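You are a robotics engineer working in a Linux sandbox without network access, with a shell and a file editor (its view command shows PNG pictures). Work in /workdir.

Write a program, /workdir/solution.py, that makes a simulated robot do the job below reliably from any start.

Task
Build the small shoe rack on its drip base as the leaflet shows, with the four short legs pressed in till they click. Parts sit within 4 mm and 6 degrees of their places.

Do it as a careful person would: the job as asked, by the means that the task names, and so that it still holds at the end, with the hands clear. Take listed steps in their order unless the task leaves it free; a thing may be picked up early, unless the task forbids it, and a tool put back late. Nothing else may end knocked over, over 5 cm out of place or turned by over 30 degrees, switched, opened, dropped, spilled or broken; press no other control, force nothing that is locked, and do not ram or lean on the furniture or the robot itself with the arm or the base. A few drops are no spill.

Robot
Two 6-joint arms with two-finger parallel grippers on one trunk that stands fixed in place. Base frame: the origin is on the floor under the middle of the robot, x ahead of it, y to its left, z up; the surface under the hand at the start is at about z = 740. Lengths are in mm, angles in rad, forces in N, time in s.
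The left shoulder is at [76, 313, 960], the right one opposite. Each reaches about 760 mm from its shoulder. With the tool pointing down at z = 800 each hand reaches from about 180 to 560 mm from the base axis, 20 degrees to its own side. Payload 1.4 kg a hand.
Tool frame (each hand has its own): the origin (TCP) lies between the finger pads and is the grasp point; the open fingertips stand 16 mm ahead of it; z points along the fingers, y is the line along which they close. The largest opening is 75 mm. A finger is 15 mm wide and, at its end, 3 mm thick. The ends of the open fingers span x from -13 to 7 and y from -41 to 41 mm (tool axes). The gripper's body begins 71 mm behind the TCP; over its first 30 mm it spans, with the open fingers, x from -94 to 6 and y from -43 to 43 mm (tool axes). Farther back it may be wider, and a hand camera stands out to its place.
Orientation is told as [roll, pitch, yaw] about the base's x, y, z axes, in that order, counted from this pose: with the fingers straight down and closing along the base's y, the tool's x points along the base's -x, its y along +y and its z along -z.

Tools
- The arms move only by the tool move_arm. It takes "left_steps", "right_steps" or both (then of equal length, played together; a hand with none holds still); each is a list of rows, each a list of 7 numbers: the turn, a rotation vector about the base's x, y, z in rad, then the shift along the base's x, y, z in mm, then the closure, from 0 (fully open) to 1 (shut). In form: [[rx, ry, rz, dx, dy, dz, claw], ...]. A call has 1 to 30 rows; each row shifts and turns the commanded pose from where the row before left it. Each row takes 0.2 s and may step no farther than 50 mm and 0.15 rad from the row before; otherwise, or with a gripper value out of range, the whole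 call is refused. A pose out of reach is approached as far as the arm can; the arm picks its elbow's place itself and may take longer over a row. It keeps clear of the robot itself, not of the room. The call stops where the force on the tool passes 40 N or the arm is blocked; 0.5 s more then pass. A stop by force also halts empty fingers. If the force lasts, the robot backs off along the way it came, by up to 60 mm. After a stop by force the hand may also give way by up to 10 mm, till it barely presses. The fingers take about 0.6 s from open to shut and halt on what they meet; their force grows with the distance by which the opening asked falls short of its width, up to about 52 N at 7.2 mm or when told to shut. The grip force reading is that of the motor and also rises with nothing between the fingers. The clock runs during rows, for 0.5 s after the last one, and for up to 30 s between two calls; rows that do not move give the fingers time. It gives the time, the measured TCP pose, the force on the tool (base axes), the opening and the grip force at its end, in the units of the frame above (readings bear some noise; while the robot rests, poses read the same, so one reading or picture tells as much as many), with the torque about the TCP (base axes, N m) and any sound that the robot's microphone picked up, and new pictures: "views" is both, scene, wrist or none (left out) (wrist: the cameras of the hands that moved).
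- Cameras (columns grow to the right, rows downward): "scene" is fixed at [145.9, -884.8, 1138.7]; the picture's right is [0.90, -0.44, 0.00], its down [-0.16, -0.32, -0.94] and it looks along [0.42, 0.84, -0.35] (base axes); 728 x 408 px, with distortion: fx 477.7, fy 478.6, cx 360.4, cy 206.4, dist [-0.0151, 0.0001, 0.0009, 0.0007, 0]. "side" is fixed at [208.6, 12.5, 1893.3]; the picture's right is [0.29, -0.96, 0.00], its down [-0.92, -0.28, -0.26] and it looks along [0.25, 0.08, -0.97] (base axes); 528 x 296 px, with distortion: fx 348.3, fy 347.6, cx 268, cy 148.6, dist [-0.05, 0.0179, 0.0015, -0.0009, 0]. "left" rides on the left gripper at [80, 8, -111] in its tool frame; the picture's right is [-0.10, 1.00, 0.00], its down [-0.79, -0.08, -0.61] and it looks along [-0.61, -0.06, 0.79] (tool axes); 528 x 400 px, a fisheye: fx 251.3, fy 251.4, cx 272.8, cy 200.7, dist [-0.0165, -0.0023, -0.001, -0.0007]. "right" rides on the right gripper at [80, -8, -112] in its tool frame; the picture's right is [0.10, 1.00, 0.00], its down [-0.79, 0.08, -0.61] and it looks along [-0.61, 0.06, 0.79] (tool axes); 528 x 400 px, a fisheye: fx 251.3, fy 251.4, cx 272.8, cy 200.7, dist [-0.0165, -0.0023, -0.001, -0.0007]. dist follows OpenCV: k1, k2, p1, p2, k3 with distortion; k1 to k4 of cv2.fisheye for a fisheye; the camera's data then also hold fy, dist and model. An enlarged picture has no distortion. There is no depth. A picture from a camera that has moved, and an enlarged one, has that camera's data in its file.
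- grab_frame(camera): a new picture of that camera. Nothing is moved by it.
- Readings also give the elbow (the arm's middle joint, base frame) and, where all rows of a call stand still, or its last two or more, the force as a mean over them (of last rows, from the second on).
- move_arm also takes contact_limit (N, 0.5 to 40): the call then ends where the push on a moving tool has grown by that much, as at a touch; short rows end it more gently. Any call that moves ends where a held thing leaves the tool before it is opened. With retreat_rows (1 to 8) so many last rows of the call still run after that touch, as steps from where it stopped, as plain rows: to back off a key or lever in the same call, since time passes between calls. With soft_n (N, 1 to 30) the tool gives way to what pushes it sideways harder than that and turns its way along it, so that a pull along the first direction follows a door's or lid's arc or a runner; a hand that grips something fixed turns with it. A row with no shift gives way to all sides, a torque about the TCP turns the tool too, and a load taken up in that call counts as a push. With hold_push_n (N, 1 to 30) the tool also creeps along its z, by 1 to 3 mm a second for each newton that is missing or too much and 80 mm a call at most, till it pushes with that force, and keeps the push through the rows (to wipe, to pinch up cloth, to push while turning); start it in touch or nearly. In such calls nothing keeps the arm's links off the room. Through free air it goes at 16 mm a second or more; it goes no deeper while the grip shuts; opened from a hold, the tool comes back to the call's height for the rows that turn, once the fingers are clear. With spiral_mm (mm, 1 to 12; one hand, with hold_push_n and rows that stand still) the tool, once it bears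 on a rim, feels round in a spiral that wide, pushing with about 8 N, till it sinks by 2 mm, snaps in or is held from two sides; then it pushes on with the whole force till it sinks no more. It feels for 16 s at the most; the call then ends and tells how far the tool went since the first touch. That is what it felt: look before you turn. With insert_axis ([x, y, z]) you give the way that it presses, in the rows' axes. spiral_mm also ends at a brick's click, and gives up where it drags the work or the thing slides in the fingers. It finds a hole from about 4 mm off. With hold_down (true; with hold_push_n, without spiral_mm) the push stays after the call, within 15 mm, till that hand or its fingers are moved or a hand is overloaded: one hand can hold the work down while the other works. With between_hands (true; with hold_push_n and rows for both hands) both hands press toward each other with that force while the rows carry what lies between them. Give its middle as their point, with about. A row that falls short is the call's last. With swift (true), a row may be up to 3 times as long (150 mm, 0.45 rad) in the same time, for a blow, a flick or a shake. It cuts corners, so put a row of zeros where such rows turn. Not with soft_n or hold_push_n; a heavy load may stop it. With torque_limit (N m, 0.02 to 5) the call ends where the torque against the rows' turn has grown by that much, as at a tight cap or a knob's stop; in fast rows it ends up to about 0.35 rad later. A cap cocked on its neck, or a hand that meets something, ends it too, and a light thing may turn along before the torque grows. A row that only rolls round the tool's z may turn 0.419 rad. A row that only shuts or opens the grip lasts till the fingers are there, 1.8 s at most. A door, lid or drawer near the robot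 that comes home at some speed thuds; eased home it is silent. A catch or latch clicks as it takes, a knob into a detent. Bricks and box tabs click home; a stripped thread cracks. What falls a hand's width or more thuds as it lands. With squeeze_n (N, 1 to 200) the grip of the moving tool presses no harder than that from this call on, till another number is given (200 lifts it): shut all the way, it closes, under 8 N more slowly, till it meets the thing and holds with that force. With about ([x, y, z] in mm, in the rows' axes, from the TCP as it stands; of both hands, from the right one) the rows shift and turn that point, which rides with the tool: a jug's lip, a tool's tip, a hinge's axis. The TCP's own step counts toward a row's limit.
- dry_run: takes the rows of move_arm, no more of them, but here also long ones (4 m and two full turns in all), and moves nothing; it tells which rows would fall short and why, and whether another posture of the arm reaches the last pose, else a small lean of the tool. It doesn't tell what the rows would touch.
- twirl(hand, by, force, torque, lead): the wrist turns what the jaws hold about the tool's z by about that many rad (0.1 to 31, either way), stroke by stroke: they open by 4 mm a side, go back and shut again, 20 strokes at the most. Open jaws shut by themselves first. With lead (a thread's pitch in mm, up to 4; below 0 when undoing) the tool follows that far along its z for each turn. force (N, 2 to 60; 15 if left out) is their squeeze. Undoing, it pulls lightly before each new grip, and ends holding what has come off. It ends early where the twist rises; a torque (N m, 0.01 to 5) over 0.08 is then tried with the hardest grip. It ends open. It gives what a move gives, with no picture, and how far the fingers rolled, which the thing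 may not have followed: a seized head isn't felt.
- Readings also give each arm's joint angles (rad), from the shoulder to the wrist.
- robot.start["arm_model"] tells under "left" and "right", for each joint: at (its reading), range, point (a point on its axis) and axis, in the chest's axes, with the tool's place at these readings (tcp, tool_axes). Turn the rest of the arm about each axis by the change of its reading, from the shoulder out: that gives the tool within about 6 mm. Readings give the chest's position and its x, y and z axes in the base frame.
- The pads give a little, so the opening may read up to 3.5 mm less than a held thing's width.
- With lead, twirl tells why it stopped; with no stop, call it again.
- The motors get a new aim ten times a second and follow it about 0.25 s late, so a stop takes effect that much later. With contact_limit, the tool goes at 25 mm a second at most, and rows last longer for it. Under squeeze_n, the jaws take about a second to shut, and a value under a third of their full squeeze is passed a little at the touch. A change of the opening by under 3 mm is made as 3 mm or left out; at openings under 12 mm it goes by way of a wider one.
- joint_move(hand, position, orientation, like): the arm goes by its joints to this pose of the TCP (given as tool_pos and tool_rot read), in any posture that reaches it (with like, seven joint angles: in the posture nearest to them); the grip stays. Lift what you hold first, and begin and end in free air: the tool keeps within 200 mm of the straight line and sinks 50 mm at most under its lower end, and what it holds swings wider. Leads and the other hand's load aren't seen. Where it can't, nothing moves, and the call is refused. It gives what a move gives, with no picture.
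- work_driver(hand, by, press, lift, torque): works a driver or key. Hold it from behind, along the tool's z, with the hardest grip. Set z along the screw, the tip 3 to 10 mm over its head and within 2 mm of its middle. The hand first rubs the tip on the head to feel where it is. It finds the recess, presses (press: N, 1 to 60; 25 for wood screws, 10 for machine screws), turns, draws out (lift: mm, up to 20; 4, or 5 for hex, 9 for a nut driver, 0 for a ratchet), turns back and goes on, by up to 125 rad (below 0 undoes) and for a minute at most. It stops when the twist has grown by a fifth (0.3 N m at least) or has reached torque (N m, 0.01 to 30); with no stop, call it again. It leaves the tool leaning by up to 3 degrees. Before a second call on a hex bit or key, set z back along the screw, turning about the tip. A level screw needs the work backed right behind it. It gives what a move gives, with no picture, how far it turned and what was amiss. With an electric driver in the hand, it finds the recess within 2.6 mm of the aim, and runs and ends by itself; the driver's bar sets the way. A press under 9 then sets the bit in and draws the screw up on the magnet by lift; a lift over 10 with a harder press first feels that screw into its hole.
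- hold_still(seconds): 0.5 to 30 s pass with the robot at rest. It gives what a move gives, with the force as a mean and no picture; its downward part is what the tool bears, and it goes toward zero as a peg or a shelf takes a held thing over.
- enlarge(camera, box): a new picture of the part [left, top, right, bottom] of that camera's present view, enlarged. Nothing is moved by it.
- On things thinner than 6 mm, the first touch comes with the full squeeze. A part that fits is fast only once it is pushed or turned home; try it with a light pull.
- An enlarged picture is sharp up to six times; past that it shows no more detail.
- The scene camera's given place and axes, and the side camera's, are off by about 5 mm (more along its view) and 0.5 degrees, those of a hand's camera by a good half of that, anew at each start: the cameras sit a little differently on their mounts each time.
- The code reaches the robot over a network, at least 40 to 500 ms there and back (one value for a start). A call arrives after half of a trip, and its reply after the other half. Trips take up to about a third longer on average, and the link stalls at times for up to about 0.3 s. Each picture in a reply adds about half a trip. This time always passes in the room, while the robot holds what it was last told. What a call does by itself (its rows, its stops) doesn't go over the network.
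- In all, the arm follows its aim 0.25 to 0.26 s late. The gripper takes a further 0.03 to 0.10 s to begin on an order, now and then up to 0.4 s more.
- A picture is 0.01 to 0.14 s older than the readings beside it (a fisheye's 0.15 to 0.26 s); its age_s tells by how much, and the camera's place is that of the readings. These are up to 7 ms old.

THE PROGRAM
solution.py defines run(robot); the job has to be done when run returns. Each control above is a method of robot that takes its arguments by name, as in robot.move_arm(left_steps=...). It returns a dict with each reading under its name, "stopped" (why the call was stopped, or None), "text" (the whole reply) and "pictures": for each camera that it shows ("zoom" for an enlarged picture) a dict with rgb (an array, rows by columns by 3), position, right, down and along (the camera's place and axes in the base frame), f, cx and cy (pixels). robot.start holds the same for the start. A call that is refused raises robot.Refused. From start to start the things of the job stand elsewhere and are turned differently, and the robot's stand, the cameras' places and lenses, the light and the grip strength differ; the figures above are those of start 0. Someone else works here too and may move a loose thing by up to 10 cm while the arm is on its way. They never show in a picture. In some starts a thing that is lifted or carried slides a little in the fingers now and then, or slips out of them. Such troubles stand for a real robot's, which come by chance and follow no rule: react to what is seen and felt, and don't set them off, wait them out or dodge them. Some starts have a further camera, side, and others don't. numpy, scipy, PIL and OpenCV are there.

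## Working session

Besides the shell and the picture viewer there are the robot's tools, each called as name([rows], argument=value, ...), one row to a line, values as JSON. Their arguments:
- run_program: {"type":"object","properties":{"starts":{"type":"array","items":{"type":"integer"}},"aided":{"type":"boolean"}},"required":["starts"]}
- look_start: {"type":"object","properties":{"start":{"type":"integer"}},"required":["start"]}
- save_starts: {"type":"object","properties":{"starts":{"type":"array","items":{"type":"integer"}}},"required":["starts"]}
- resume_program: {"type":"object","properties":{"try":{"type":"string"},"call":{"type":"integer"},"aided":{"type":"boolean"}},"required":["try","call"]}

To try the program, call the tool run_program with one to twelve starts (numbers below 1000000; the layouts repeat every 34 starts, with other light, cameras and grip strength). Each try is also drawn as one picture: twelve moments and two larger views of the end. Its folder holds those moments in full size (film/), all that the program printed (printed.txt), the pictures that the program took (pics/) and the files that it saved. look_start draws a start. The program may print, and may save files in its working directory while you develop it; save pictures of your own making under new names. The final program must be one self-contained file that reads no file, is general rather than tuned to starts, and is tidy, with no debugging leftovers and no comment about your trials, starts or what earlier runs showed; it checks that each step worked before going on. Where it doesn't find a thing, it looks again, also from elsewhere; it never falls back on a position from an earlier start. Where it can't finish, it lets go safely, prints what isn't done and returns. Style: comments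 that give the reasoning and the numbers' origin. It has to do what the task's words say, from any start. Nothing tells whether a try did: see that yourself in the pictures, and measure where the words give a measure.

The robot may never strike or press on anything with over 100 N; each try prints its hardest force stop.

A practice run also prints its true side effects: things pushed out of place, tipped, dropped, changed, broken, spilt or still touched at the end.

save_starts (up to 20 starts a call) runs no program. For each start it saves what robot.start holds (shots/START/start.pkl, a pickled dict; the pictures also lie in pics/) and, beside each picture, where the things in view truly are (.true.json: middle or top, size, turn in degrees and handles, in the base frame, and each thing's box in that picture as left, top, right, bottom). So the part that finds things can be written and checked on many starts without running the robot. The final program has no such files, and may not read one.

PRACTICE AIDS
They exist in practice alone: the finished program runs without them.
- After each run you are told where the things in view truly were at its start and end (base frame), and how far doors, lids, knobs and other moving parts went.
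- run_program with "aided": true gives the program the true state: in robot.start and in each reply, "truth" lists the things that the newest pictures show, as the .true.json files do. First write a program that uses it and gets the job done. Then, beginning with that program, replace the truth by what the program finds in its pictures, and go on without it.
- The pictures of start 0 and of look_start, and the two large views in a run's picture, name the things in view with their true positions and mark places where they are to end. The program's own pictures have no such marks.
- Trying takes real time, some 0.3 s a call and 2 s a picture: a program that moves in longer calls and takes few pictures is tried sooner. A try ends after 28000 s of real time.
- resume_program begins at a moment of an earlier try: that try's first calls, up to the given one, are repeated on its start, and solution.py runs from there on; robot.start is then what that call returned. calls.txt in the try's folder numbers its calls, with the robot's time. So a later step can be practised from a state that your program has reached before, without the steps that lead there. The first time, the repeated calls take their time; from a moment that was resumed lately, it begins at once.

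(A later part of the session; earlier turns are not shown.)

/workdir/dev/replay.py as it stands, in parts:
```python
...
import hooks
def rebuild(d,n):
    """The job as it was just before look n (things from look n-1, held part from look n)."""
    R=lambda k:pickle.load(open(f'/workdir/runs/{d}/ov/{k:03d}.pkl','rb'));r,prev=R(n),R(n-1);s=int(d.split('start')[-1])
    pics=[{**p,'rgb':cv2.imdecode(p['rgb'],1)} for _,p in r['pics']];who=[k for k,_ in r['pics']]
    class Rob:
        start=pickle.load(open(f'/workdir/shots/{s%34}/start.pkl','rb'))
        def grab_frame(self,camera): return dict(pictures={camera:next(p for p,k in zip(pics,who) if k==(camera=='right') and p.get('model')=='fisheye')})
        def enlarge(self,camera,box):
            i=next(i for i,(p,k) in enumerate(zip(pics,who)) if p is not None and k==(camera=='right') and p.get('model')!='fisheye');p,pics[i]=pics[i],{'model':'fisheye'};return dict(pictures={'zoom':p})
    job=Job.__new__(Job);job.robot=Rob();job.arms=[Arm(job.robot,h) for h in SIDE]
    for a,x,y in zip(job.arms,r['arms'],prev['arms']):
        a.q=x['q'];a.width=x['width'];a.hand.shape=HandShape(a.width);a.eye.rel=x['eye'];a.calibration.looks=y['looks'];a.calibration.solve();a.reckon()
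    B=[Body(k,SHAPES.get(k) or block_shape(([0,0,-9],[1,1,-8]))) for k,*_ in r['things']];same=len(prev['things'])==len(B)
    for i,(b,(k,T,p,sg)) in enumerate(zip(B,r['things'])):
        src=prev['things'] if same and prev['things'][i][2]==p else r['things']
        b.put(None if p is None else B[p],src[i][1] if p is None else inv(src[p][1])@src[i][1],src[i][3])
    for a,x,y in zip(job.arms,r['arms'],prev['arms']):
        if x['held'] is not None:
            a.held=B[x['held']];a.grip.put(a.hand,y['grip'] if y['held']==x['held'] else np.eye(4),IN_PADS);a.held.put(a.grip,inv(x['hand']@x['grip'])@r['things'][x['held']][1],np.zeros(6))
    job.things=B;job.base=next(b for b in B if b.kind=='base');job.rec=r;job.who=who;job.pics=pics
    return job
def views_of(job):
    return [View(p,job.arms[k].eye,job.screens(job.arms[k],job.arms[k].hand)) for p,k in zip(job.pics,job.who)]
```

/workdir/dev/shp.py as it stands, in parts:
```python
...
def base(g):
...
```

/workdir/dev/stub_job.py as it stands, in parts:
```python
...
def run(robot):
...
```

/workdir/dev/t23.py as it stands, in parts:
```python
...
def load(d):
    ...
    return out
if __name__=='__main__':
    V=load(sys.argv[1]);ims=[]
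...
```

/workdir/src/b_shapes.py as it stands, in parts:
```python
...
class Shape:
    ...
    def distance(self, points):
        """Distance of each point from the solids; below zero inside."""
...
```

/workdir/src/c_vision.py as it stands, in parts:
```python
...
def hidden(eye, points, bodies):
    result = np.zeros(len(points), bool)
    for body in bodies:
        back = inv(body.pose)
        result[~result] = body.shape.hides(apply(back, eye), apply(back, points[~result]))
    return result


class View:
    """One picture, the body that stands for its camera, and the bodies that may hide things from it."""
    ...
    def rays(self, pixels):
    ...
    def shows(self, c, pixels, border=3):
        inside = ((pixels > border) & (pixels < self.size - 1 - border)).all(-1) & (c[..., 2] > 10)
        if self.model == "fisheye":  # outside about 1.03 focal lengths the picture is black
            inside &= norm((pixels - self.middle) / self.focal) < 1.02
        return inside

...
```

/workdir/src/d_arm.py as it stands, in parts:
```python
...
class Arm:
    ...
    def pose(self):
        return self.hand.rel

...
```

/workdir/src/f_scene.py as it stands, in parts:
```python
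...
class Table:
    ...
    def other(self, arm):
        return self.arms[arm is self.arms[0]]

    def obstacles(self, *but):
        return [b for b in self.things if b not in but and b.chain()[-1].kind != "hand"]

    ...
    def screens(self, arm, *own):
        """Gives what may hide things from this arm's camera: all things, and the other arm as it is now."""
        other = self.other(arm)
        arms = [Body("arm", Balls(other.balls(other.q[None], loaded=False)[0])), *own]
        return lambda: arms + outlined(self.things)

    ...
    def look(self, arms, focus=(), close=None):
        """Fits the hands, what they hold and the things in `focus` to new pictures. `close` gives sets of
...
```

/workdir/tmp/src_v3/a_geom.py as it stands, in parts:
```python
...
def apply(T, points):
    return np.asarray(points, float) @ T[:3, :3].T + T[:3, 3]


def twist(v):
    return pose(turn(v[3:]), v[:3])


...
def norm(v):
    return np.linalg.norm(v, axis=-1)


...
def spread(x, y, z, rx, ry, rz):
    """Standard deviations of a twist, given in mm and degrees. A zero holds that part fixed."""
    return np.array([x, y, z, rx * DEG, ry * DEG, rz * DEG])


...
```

View /workdir/tmp/a.png

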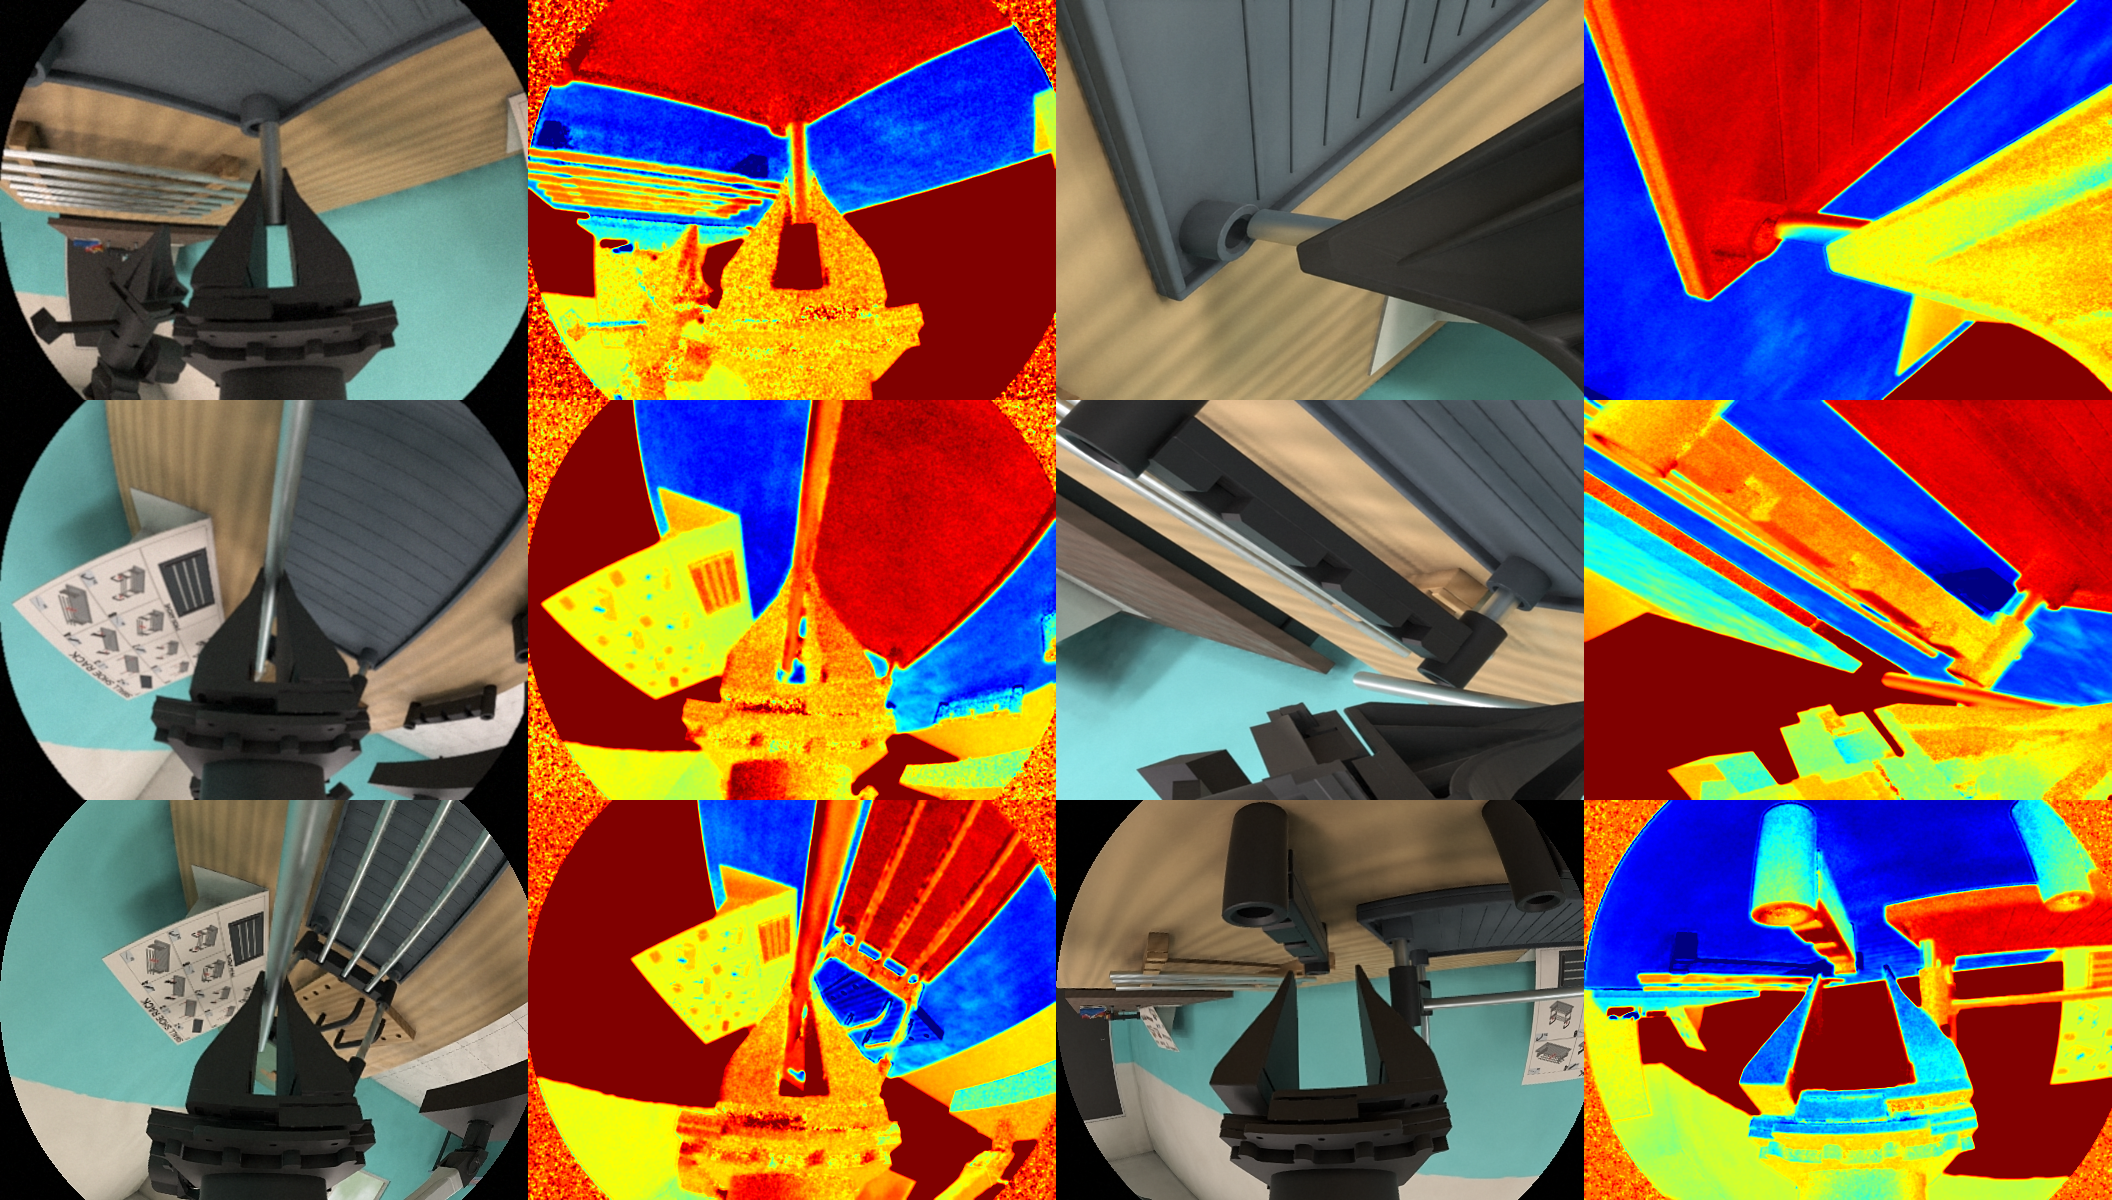

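```bash
cd /workdir && cp -r src tmp/src_v4 && cat > dev/bench.py <<'E'
"""Replays recorded looks with perturbed priors.  usage: bench.py tag part/of run..."""
from replay import *
import replay, copy
for c,n in ((Table,'picture'),(Table,'look'),(Table,'fit')):   # unhook
    f=getattr(c,n);setattr(c,n,next(x.cell_contents for x in f.__closure__ if getattr(x.cell_contents,'__name__','')==n))
Table.note_find=lambda *a:None
def info(d):
    out={}
    for l in open(f'/workdir/runs/{d}/printed.txt'):
        m=re.match(r'\s+\[\d+\] look(\d+) x(\d+) (.*)',l)
        if m: out[int(m[1])]=(re.findall(r'(?:^| )([lr])\[',m[3]),re.findall(r'(\w+):-?\d',m[3])[:-1])
    return out
def setup(d,n,inf):
    job=rebuild(d,n);sides,kinds=inf[n];arms=[job.arms[s=='r'] for s in sides];prev=pickle.load(open(f'/workdir/runs/{d}/ov/{n-1:03d}.pkl','rb'))
    focus=[];held=next((a for a in job.arms if a.held),None);at=(held.held.pose if held else arms[0].pose)[:3,3]
    for k in kinds:
        if k=='hand': focus.append(job.other(arms[0]).hand);continue
        c=[b for b in job.obstacles() if b.kind==k and b not in focus]
        if held or len(arms)>1: c=[b for b in c if b.parent is job.base] or c
        b=min(c,key=lambda b:b.shape.distance(apply(inv(b.pose),at[None]))[0]);focus.append(b)
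        if b.parent is None: b.sigma=np.maximum(b.sigma,NUDGED)
        elif not held and len(arms)>1: b.sigma=PLAY[k]+spread(0,0,2,.7*(len(TIPS[k])>1),0,0)
    fish=[k for p,k in zip(job.pics,job.who) if p.get('model')=='fisheye']
    for a in arms:
        if (a is job.arms[1]) not in fish:
            a.has_looked=True;x=prev['arms'][a is job.arms[1]];a.hand.rel=x['hand']
            for m in range(n-1,0,-1):
                r=pickle.load(open(f'/workdir/runs/{d}/ov/{m:03d}.pkl','rb'));p=[p for k,p in r['pics'] if k==(a is job.arms[1]) and p.get('model')=='fisheye']
                if p: a.view=a.see({**p[-1],'rgb':cv2.imdecode(p[-1]['rgb'],1)},job.screens(a,a.hand)) if hasattr(a,'see') else View({**p[-1],'rgb':cv2.imdecode(p[-1]['rgb'],1)},a.eye,job.screens(a,a.hand));break
    zooms=[job.arms[k] for p,k in zip(job.pics,job.who) if p.get('model')!='fisheye']
    job.views=[];pic=job.picture
    def picture(a,points=None):
        v=pic(a,points);job.views.append(v);return v
    job.picture=picture
    job.close_ups=lambda arms,sets:[job.picture(a,apply(a.eye.pose,[[0,0,200]])) for a in zooms]
    return job,arms,focus,(lambda:[]) if zooms or len(arms)>1 else None
def measure(job,arms,focus):
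    """the thing that matters: tips (or the hand) in the axes of the target"""
    held=next((a for a in job.arms if a.held),None)
    if held and held in arms:
        pts=apply(held.held.pose,TIPS[held.held.kind]);refs=focus or [job.base]
        ref=[min(refs,key=lambda b:b.shape.distance(apply(inv(b.pose),p[None]))[0]) for p in pts]
        return np.array([apply(inv(b.pose),p) for b,p in zip(ref,pts)])
    if len(arms)>1: return apply(inv(job.base.pose)@focus[0].pose,TIPS[focus[0].kind])
    b=held.held if held else focus[-1] if focus else job.base
    return apply(inv(b.pose),arms[0].pose[None,:3,3])
def trial(d,n,inf,seed,size=1.5):
    job,arms,focus,close=setup(d,n,inf);rng=np.random.default_rng(seed*1000+n)
    if seed:
        for a in arms:
            if not a.has_looked: a.hand.put(None,a.pose@twist(size*rng.normal(size=6)*np.maximum(a.hand.sigma,spread(2,2,2,.4,.4,.4))),np.maximum(a.hand.sigma,spread(2,2,2,.4,.4,.4)))
    try: sh=job.look(arms,focus,close)
    except Trouble as e: sh={}
    return job,arms,focus,sh
if __name__=='__main__':
    tag=sys.argv[1];part,of=map(int,sys.argv[2].split('/'));R={}
    for d in sys.argv[3:]:
        inf=info(d)
        for n in sorted(inf)[part::of]:
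            t0=time.process_time();M=[]
            for seed in range(3):
                job,arms,focus,sh=trial(d,n,inf,seed);M.append(measure(job,arms,focus))
            M=np.array(M);sp=norm(M[:,None]-M[None]).max();R[d,n]=M
            print(d,n,''.join(inf[n][0]),inf[n][1],'held' if any(a.held for a in job.arms) else '',f'{sp:.1f}','BAD'*int(sp>3),f'{(time.process_time()-t0)/3:.1f}s',flush=True)
    pickle.dump(R,open(f'/workdir/tmp/bench_{tag}_{part}.pkl','wb'))
E
python3 - <<'E'
import re
s=open('/workdir/dev/replay.py').read()
s=s.replace("start=pickle.load(open(f'/workdir/shots/{s%34}/start.pkl','rb'))","start=start_of(d)")
s=s.replace("def rebuild(d,n):","""import functools,json
@functools.lru_cache
def start_of(d):
    s=int(d.split('start')[-1]);st=pickle.load(open(f'/workdir/shots/{s%34}/start.pkl','rb'))
    for h in SIDE:
        j=json.load(open(f'/workdir/runs/{d}/pics/000_{h}.json'));p=st['pictures'][h]
        p['rgb']=cv2.imread(f'/workdir/runs/{d}/pics/000_{h}.png')[:,:,::-1].copy()
    return st
def rebuild(d,n):""")
open('/workdir/dev/replay.py','w').write(s)
E
export OMP_NUM_THREADS=1 OPENBLAS_NUM_THREADS=1
for p in 0 1; do timeout 570 python3 dev/bench.py old $p/2 024_start1 024_start15 024_start25 024_start7 > tmp/old$p.txt 2>&1 & done; wait; cat tmp/old?.txt | wc -l; grep -c BAD tmp/old?.txt; tail -3 tmp/old0.txt
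```

```text
241
tmp/old0.txt:33
tmp/old1.txt:39
024_start7 75 l ['holder', 'handle']  0.1  0.7s
024_start7 77 rl ['bar'] held 9.8 BAD 2.1s
024_start7 79 rl ['handle']  4.3 BAD 1.0s
```

```bash
cd /workdir && cat tmp/old?.txt | sort -k1,1 -k2,2n | grep BAD | sed 's/024_start//' | cut -c1-60 | column -c 200
```

```text
bash: column: command not found
```

```bash
cd /workdir && cat tmp/old?.txt | sort -k1,1 -k2,2n | grep BAD | sed "s/024_start//;s/[]',[]//g;s/ BAD.*//" | paste - - - 
```

```text
1 10 lr  held 10.0	1 33 rl bar bar held 7.9	1 34 rl bar bar held 6.9
1 54 lr post post held 13.0	1 56 lr post post held 16.7	1 58 r rest rod  12.2
1 59 rl bar bar held 4.9	1 63 rl bar bar held 10.8	1 77 lr handle  3.7
1 79 rl bar held 3.6	1 82 rl bar held 3.8	15 10 r holder leg  10.4
15 11 rl  held 3.4	15 15 lr  held 11.5	15 20 rl leg leg held 6.1
15 21 rl leg leg held 4.8	15 27 r rest rod  3.0	15 28 rl bar bar held 6.2
15 29 rl bar bar held 12.0	15 30 rl rod  3.4	15 31 l base  8.1
15 32 l base  9.7	15 33 l base  7.1	15 34 l base  4.5
15 35 l base  5.6	25 12 l holder leg  13.5	25 16 lr  held 16.5
25 17 lr  held 3.4	25 18 lr  held 6.8	25 19 lr  held 8.1
25 20 lr  held 7.6	25 21 lr  held 20.7	25 22 lr  held 8.7
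25 23 lr  held 9.9	25 24 lr  held 17.1	25 25 lr  held 9.0
25 26 lr  held 6.9	25 27 lr  held 5.6	25 28 lr  held 7.7
25 29 lr  held 5.0	25 30 lr  held 6.0	25 31 lr  held 4.6
25 32 lr  held 10.3	25 33 lr  held 14.2	25 38 lr  held 8.9
25 49 rl bar bar held 3.5	25 54 rl bar bar held 6.4	25 55 rl rod  4.8
25 57 rl bar bar held 6.0	25 58 rl bar bar held 3.7	25 65 lr bar held 15.8
25 73 r bar  3.8	25 74 r  held 14.7	25 75 r bar  49.0
25 77 lr post post held 13.0	25 80 r  held 6.1	7 9 l holder leg  17.1
7 12 r hand held 5.1	7 17 lr  held 9.8	7 24 rl leg leg held 10.8
7 28 rl rod  3.9	7 32 r rest rod  9.0	7 39 lr bar held 6.9
7 40 lr bar held 10.7	7 49 r  held 5.1	7 51 lr post post held 10.3
7 58 rl bar  3.6	7 64 rl bar bar held 6.2	7 68 rl bar bar held 3.4
7 76 r hand held 21.6	7 77 rl bar held 9.8	7 79 rl handle  4.3
```

```bash
cd /workdir && export OMP_NUM_THREADS=1 OPENBLAS_NUM_THREADS=1 && cat > dev/t35.py <<'E'
from bench import *
DARK=('base','bar','handle','hand','card')
H={};ims=[]
for d in ('024_start1','024_start7','024_start15','024_start25'):
  inf=info(d);st=start_of(d)
  ref=[]
  for h in SIDE:
    col=np.log(cv2.GaussianBlur(st['pictures'][h]['rgb'].astype(np.float32),(0,0),.7)+6);g=col[345:398,225:320];ref.append((np.median(g.mean(2)),np.median(g[...,2]-g[...,0])))
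  rows={k:[] for k in('table','base','bar','handle','hand')};W=[]
  for n in sorted(inf)[::4]:
    job=rebuild(d,n);r=job.rec
    for a,x in zip(job.arms,r['arms']): a.hand.rel=x['hand'];a.grip.rel=x['grip']
    for b,t in zip(job.things,r['things']):
        if b.parent is None or b.parent.kind!='grip': b.rel=t[1] if b.parent is None else inv(b.parent.pose)@t[1]
    for v,k in zip(views_of(job),job.who):
        px=np.random.default_rng(0).uniform([4,4],v.size-5,(1500,2));eye=v.eye.pose;c=v.rays(px);px=px[v.shows(c*100,px)];rays=v.rays(px)@eye[:3,:3].T
        P=eye[:3,3]+rays*(eye[2,3]-TABLE-1)/np.maximum(-rays[:,2:],.05);col=np.log(v.image[px[:,1].astype(int),px[:,0].astype(int)]+6);f=np.c_[col.mean(1),col[:,2]-col[:,0]]-ref[k]
        S_=v.screens();hid={kk:hidden(eye[:3,3],P,[b for b in S_ if b.kind==kk]) for kk in set(b.kind for b in S_)};cnt=sum(h.astype(int) for h in hid.values())
        t=(cnt==0)&(norm(P[:,:2]-job.base.pose[:2,3])<220)&(rays[:,2]<-.05);rows['table'].append(f[t])
        if t.sum()>30: W.append((k,v.model is None,np.median(f[t,0])))
        for kk in rows:
            if kk in hid: rows[kk].append(f[hid[kk]&(cnt==1)])
  print(d,'wood bright per pic',[np.percentile([w[2] for w in W if w[0]==k and w[1]==z] or [0],[0,50,100]).round(2) for k in(0,1) for z in (0,1)])
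  for kk,v in rows.items():
    if v and len(np.concatenate(v)): v=np.concatenate(v);print('  ',kk,len(v),'bright',np.percentile(v[:,0],[2,10,50,90,98]),'cool',np.percentile(v[:,1],[2,10,50,90,98]), 'warm bright',np.percentile(v[v[:,1]<-.3,0],[10,50,90]) if (v[:,1]<-.3).sum()>5 else '',f'{(v[:,1]<-.3).mean():.2f}')
E
python3 dev/t35.py
```

```text
024_start1 wood bright per pic [array([0.51, 0.67, 0.76]), array([0.4 , 0.76, 0.88]), array([0.56, 0.79, 0.95]), array([0.67, 0.88, 1.06])]
   table 4182 bright [-0.14  0.46  0.78  1.    1.1 ] cool [-0.48 -0.46 -0.43 -0.35  0.03] warm bright [0.52 0.8  1.01] 0.93
   base 5327 bright [-0.44 -0.1   0.36  0.57  0.63] cool [0.02 0.14 0.18 0.2  0.23] warm bright  0.00
   bar 1974 bright [-1.19 -0.82 -0.19  0.14  0.49] cool [-0.29 -0.14  0.01  0.12  0.19] warm bright [-0.94 -0.22  0.33] 0.02
   handle 303 bright [-0.64 -0.43 -0.07  0.23  0.46] cool [-0.28 -0.04  0.04  0.19  0.3 ] warm bright  0.02
   hand 5906 bright [-1.58 -0.76 -0.22  1.1   1.34] cool [-0.24 -0.15 -0.02  0.43  0.49] warm bright [-0.32  0.81  0.92] 0.01
024_start7 wood bright per pic [array([0.63, 0.87, 1.05]), array([0.7 , 0.74, 0.83]), array([0.63, 0.82, 1.02]), array([0.32, 0.77, 0.8 ])]
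   table 3167 bright [-0.    0.42  0.78  0.98  1.09] cool [-0.51 -0.48 -0.45 -0.37  0.06] warm bright [0.5  0.79 0.99] 0.92
   base 5148 bright [-0.36  0.02  0.37  0.61  0.66] cool [0.05 0.14 0.17 0.2  0.22] warm bright  0.00
   bar 1626 bright [-1.24 -0.74 -0.32  0.05  0.31] cool [-0.36 -0.26 -0.01  0.17  0.3 ] warm bright [-0.75 -0.5  -0.01] 0.06
   handle 459 bright [-0.72 -0.48 -0.18  0.17  0.49] cool [-0.31 -0.14  0.01  0.13  0.23] warm bright [-0.71 -0.37  0.58] 0.03
   hand 5399 bright [-1.51 -0.75 -0.23  1.09  1.35] cool [-0.36 -0.25 -0.05  0.37  0.47] warm bright [-0.73 -0.4   0.87] 0.05
024_start15 wood bright per pic [array([0.77, 0.77, 0.98]), array([0.67, 0.78, 0.87]), array([0.62, 0.71, 0.75]), array([0.58, 0.58, 0.58])]
   table 1921 bright [0.03 0.4  0.75 0.93 1.05] cool [-0.49 -0.47 -0.45 -0.36  0.14] warm bright [0.48 0.76 0.94] 0.93
   base 3961 bright [-0.3   0.06  0.44  0.61  0.67] cool [0.06 0.14 0.17 0.19 0.21] warm bright  0.00
   bar 460 bright [-1.34 -0.91 -0.3   0.06  0.38] cool [-0.39 -0.2   0.01  0.09  0.16] warm bright [-1.48 -0.03  0.68] 0.05
   handle 33 bright [-0.86 -0.76 -0.21  0.48  0.59] cool [-0.38 -0.32 -0.19  0.01  0.16] warm bright [-0.78 -0.65  0.43] 0.24
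   hand 1964 bright [-1.43 -0.68 -0.17  1.06  1.23] cool [-0.4  -0.17 -0.03  0.42  0.46] warm bright [-0.7   0.65  0.93] 0.04
024_start25 wood bright per pic [array([0.55, 0.77, 0.87]), array([0.84, 0.96, 1.08]), array([0.62, 0.71, 0.87]), array([0.82, 0.94, 1.08])]
   table 4809 bright [-0.02  0.54  0.84  1.06  1.14] cool [-0.49 -0.47 -0.43 -0.38 -0.01] warm bright [0.59 0.85 1.06] 0.94
   base 7227 bright [-0.26  0.09  0.47  0.7   0.78] cool [-0.08  0.14  0.17  0.2   0.22] warm bright [0.62 0.72 0.86] 0.01
   bar 1010 bright [-1.26 -0.72 -0.22  0.19  0.84] cool [-0.37 -0.24  0.01  0.09  0.17] warm bright [-0.8  -0.2   0.38] 0.06
   handle 115 bright [-0.62 -0.43  0.08  0.53  0.75] cool [-0.46 -0.38 -0.05  0.04  0.21] warm bright [-0.64 -0.35  0.34] 0.17
   hand 6351 bright [-1.47 -0.65 -0.14  0.98  1.22] cool [-0.41 -0.15 -0.02  0.27  0.47] warm bright [-0.36  0.71  1.15] 0.05
```

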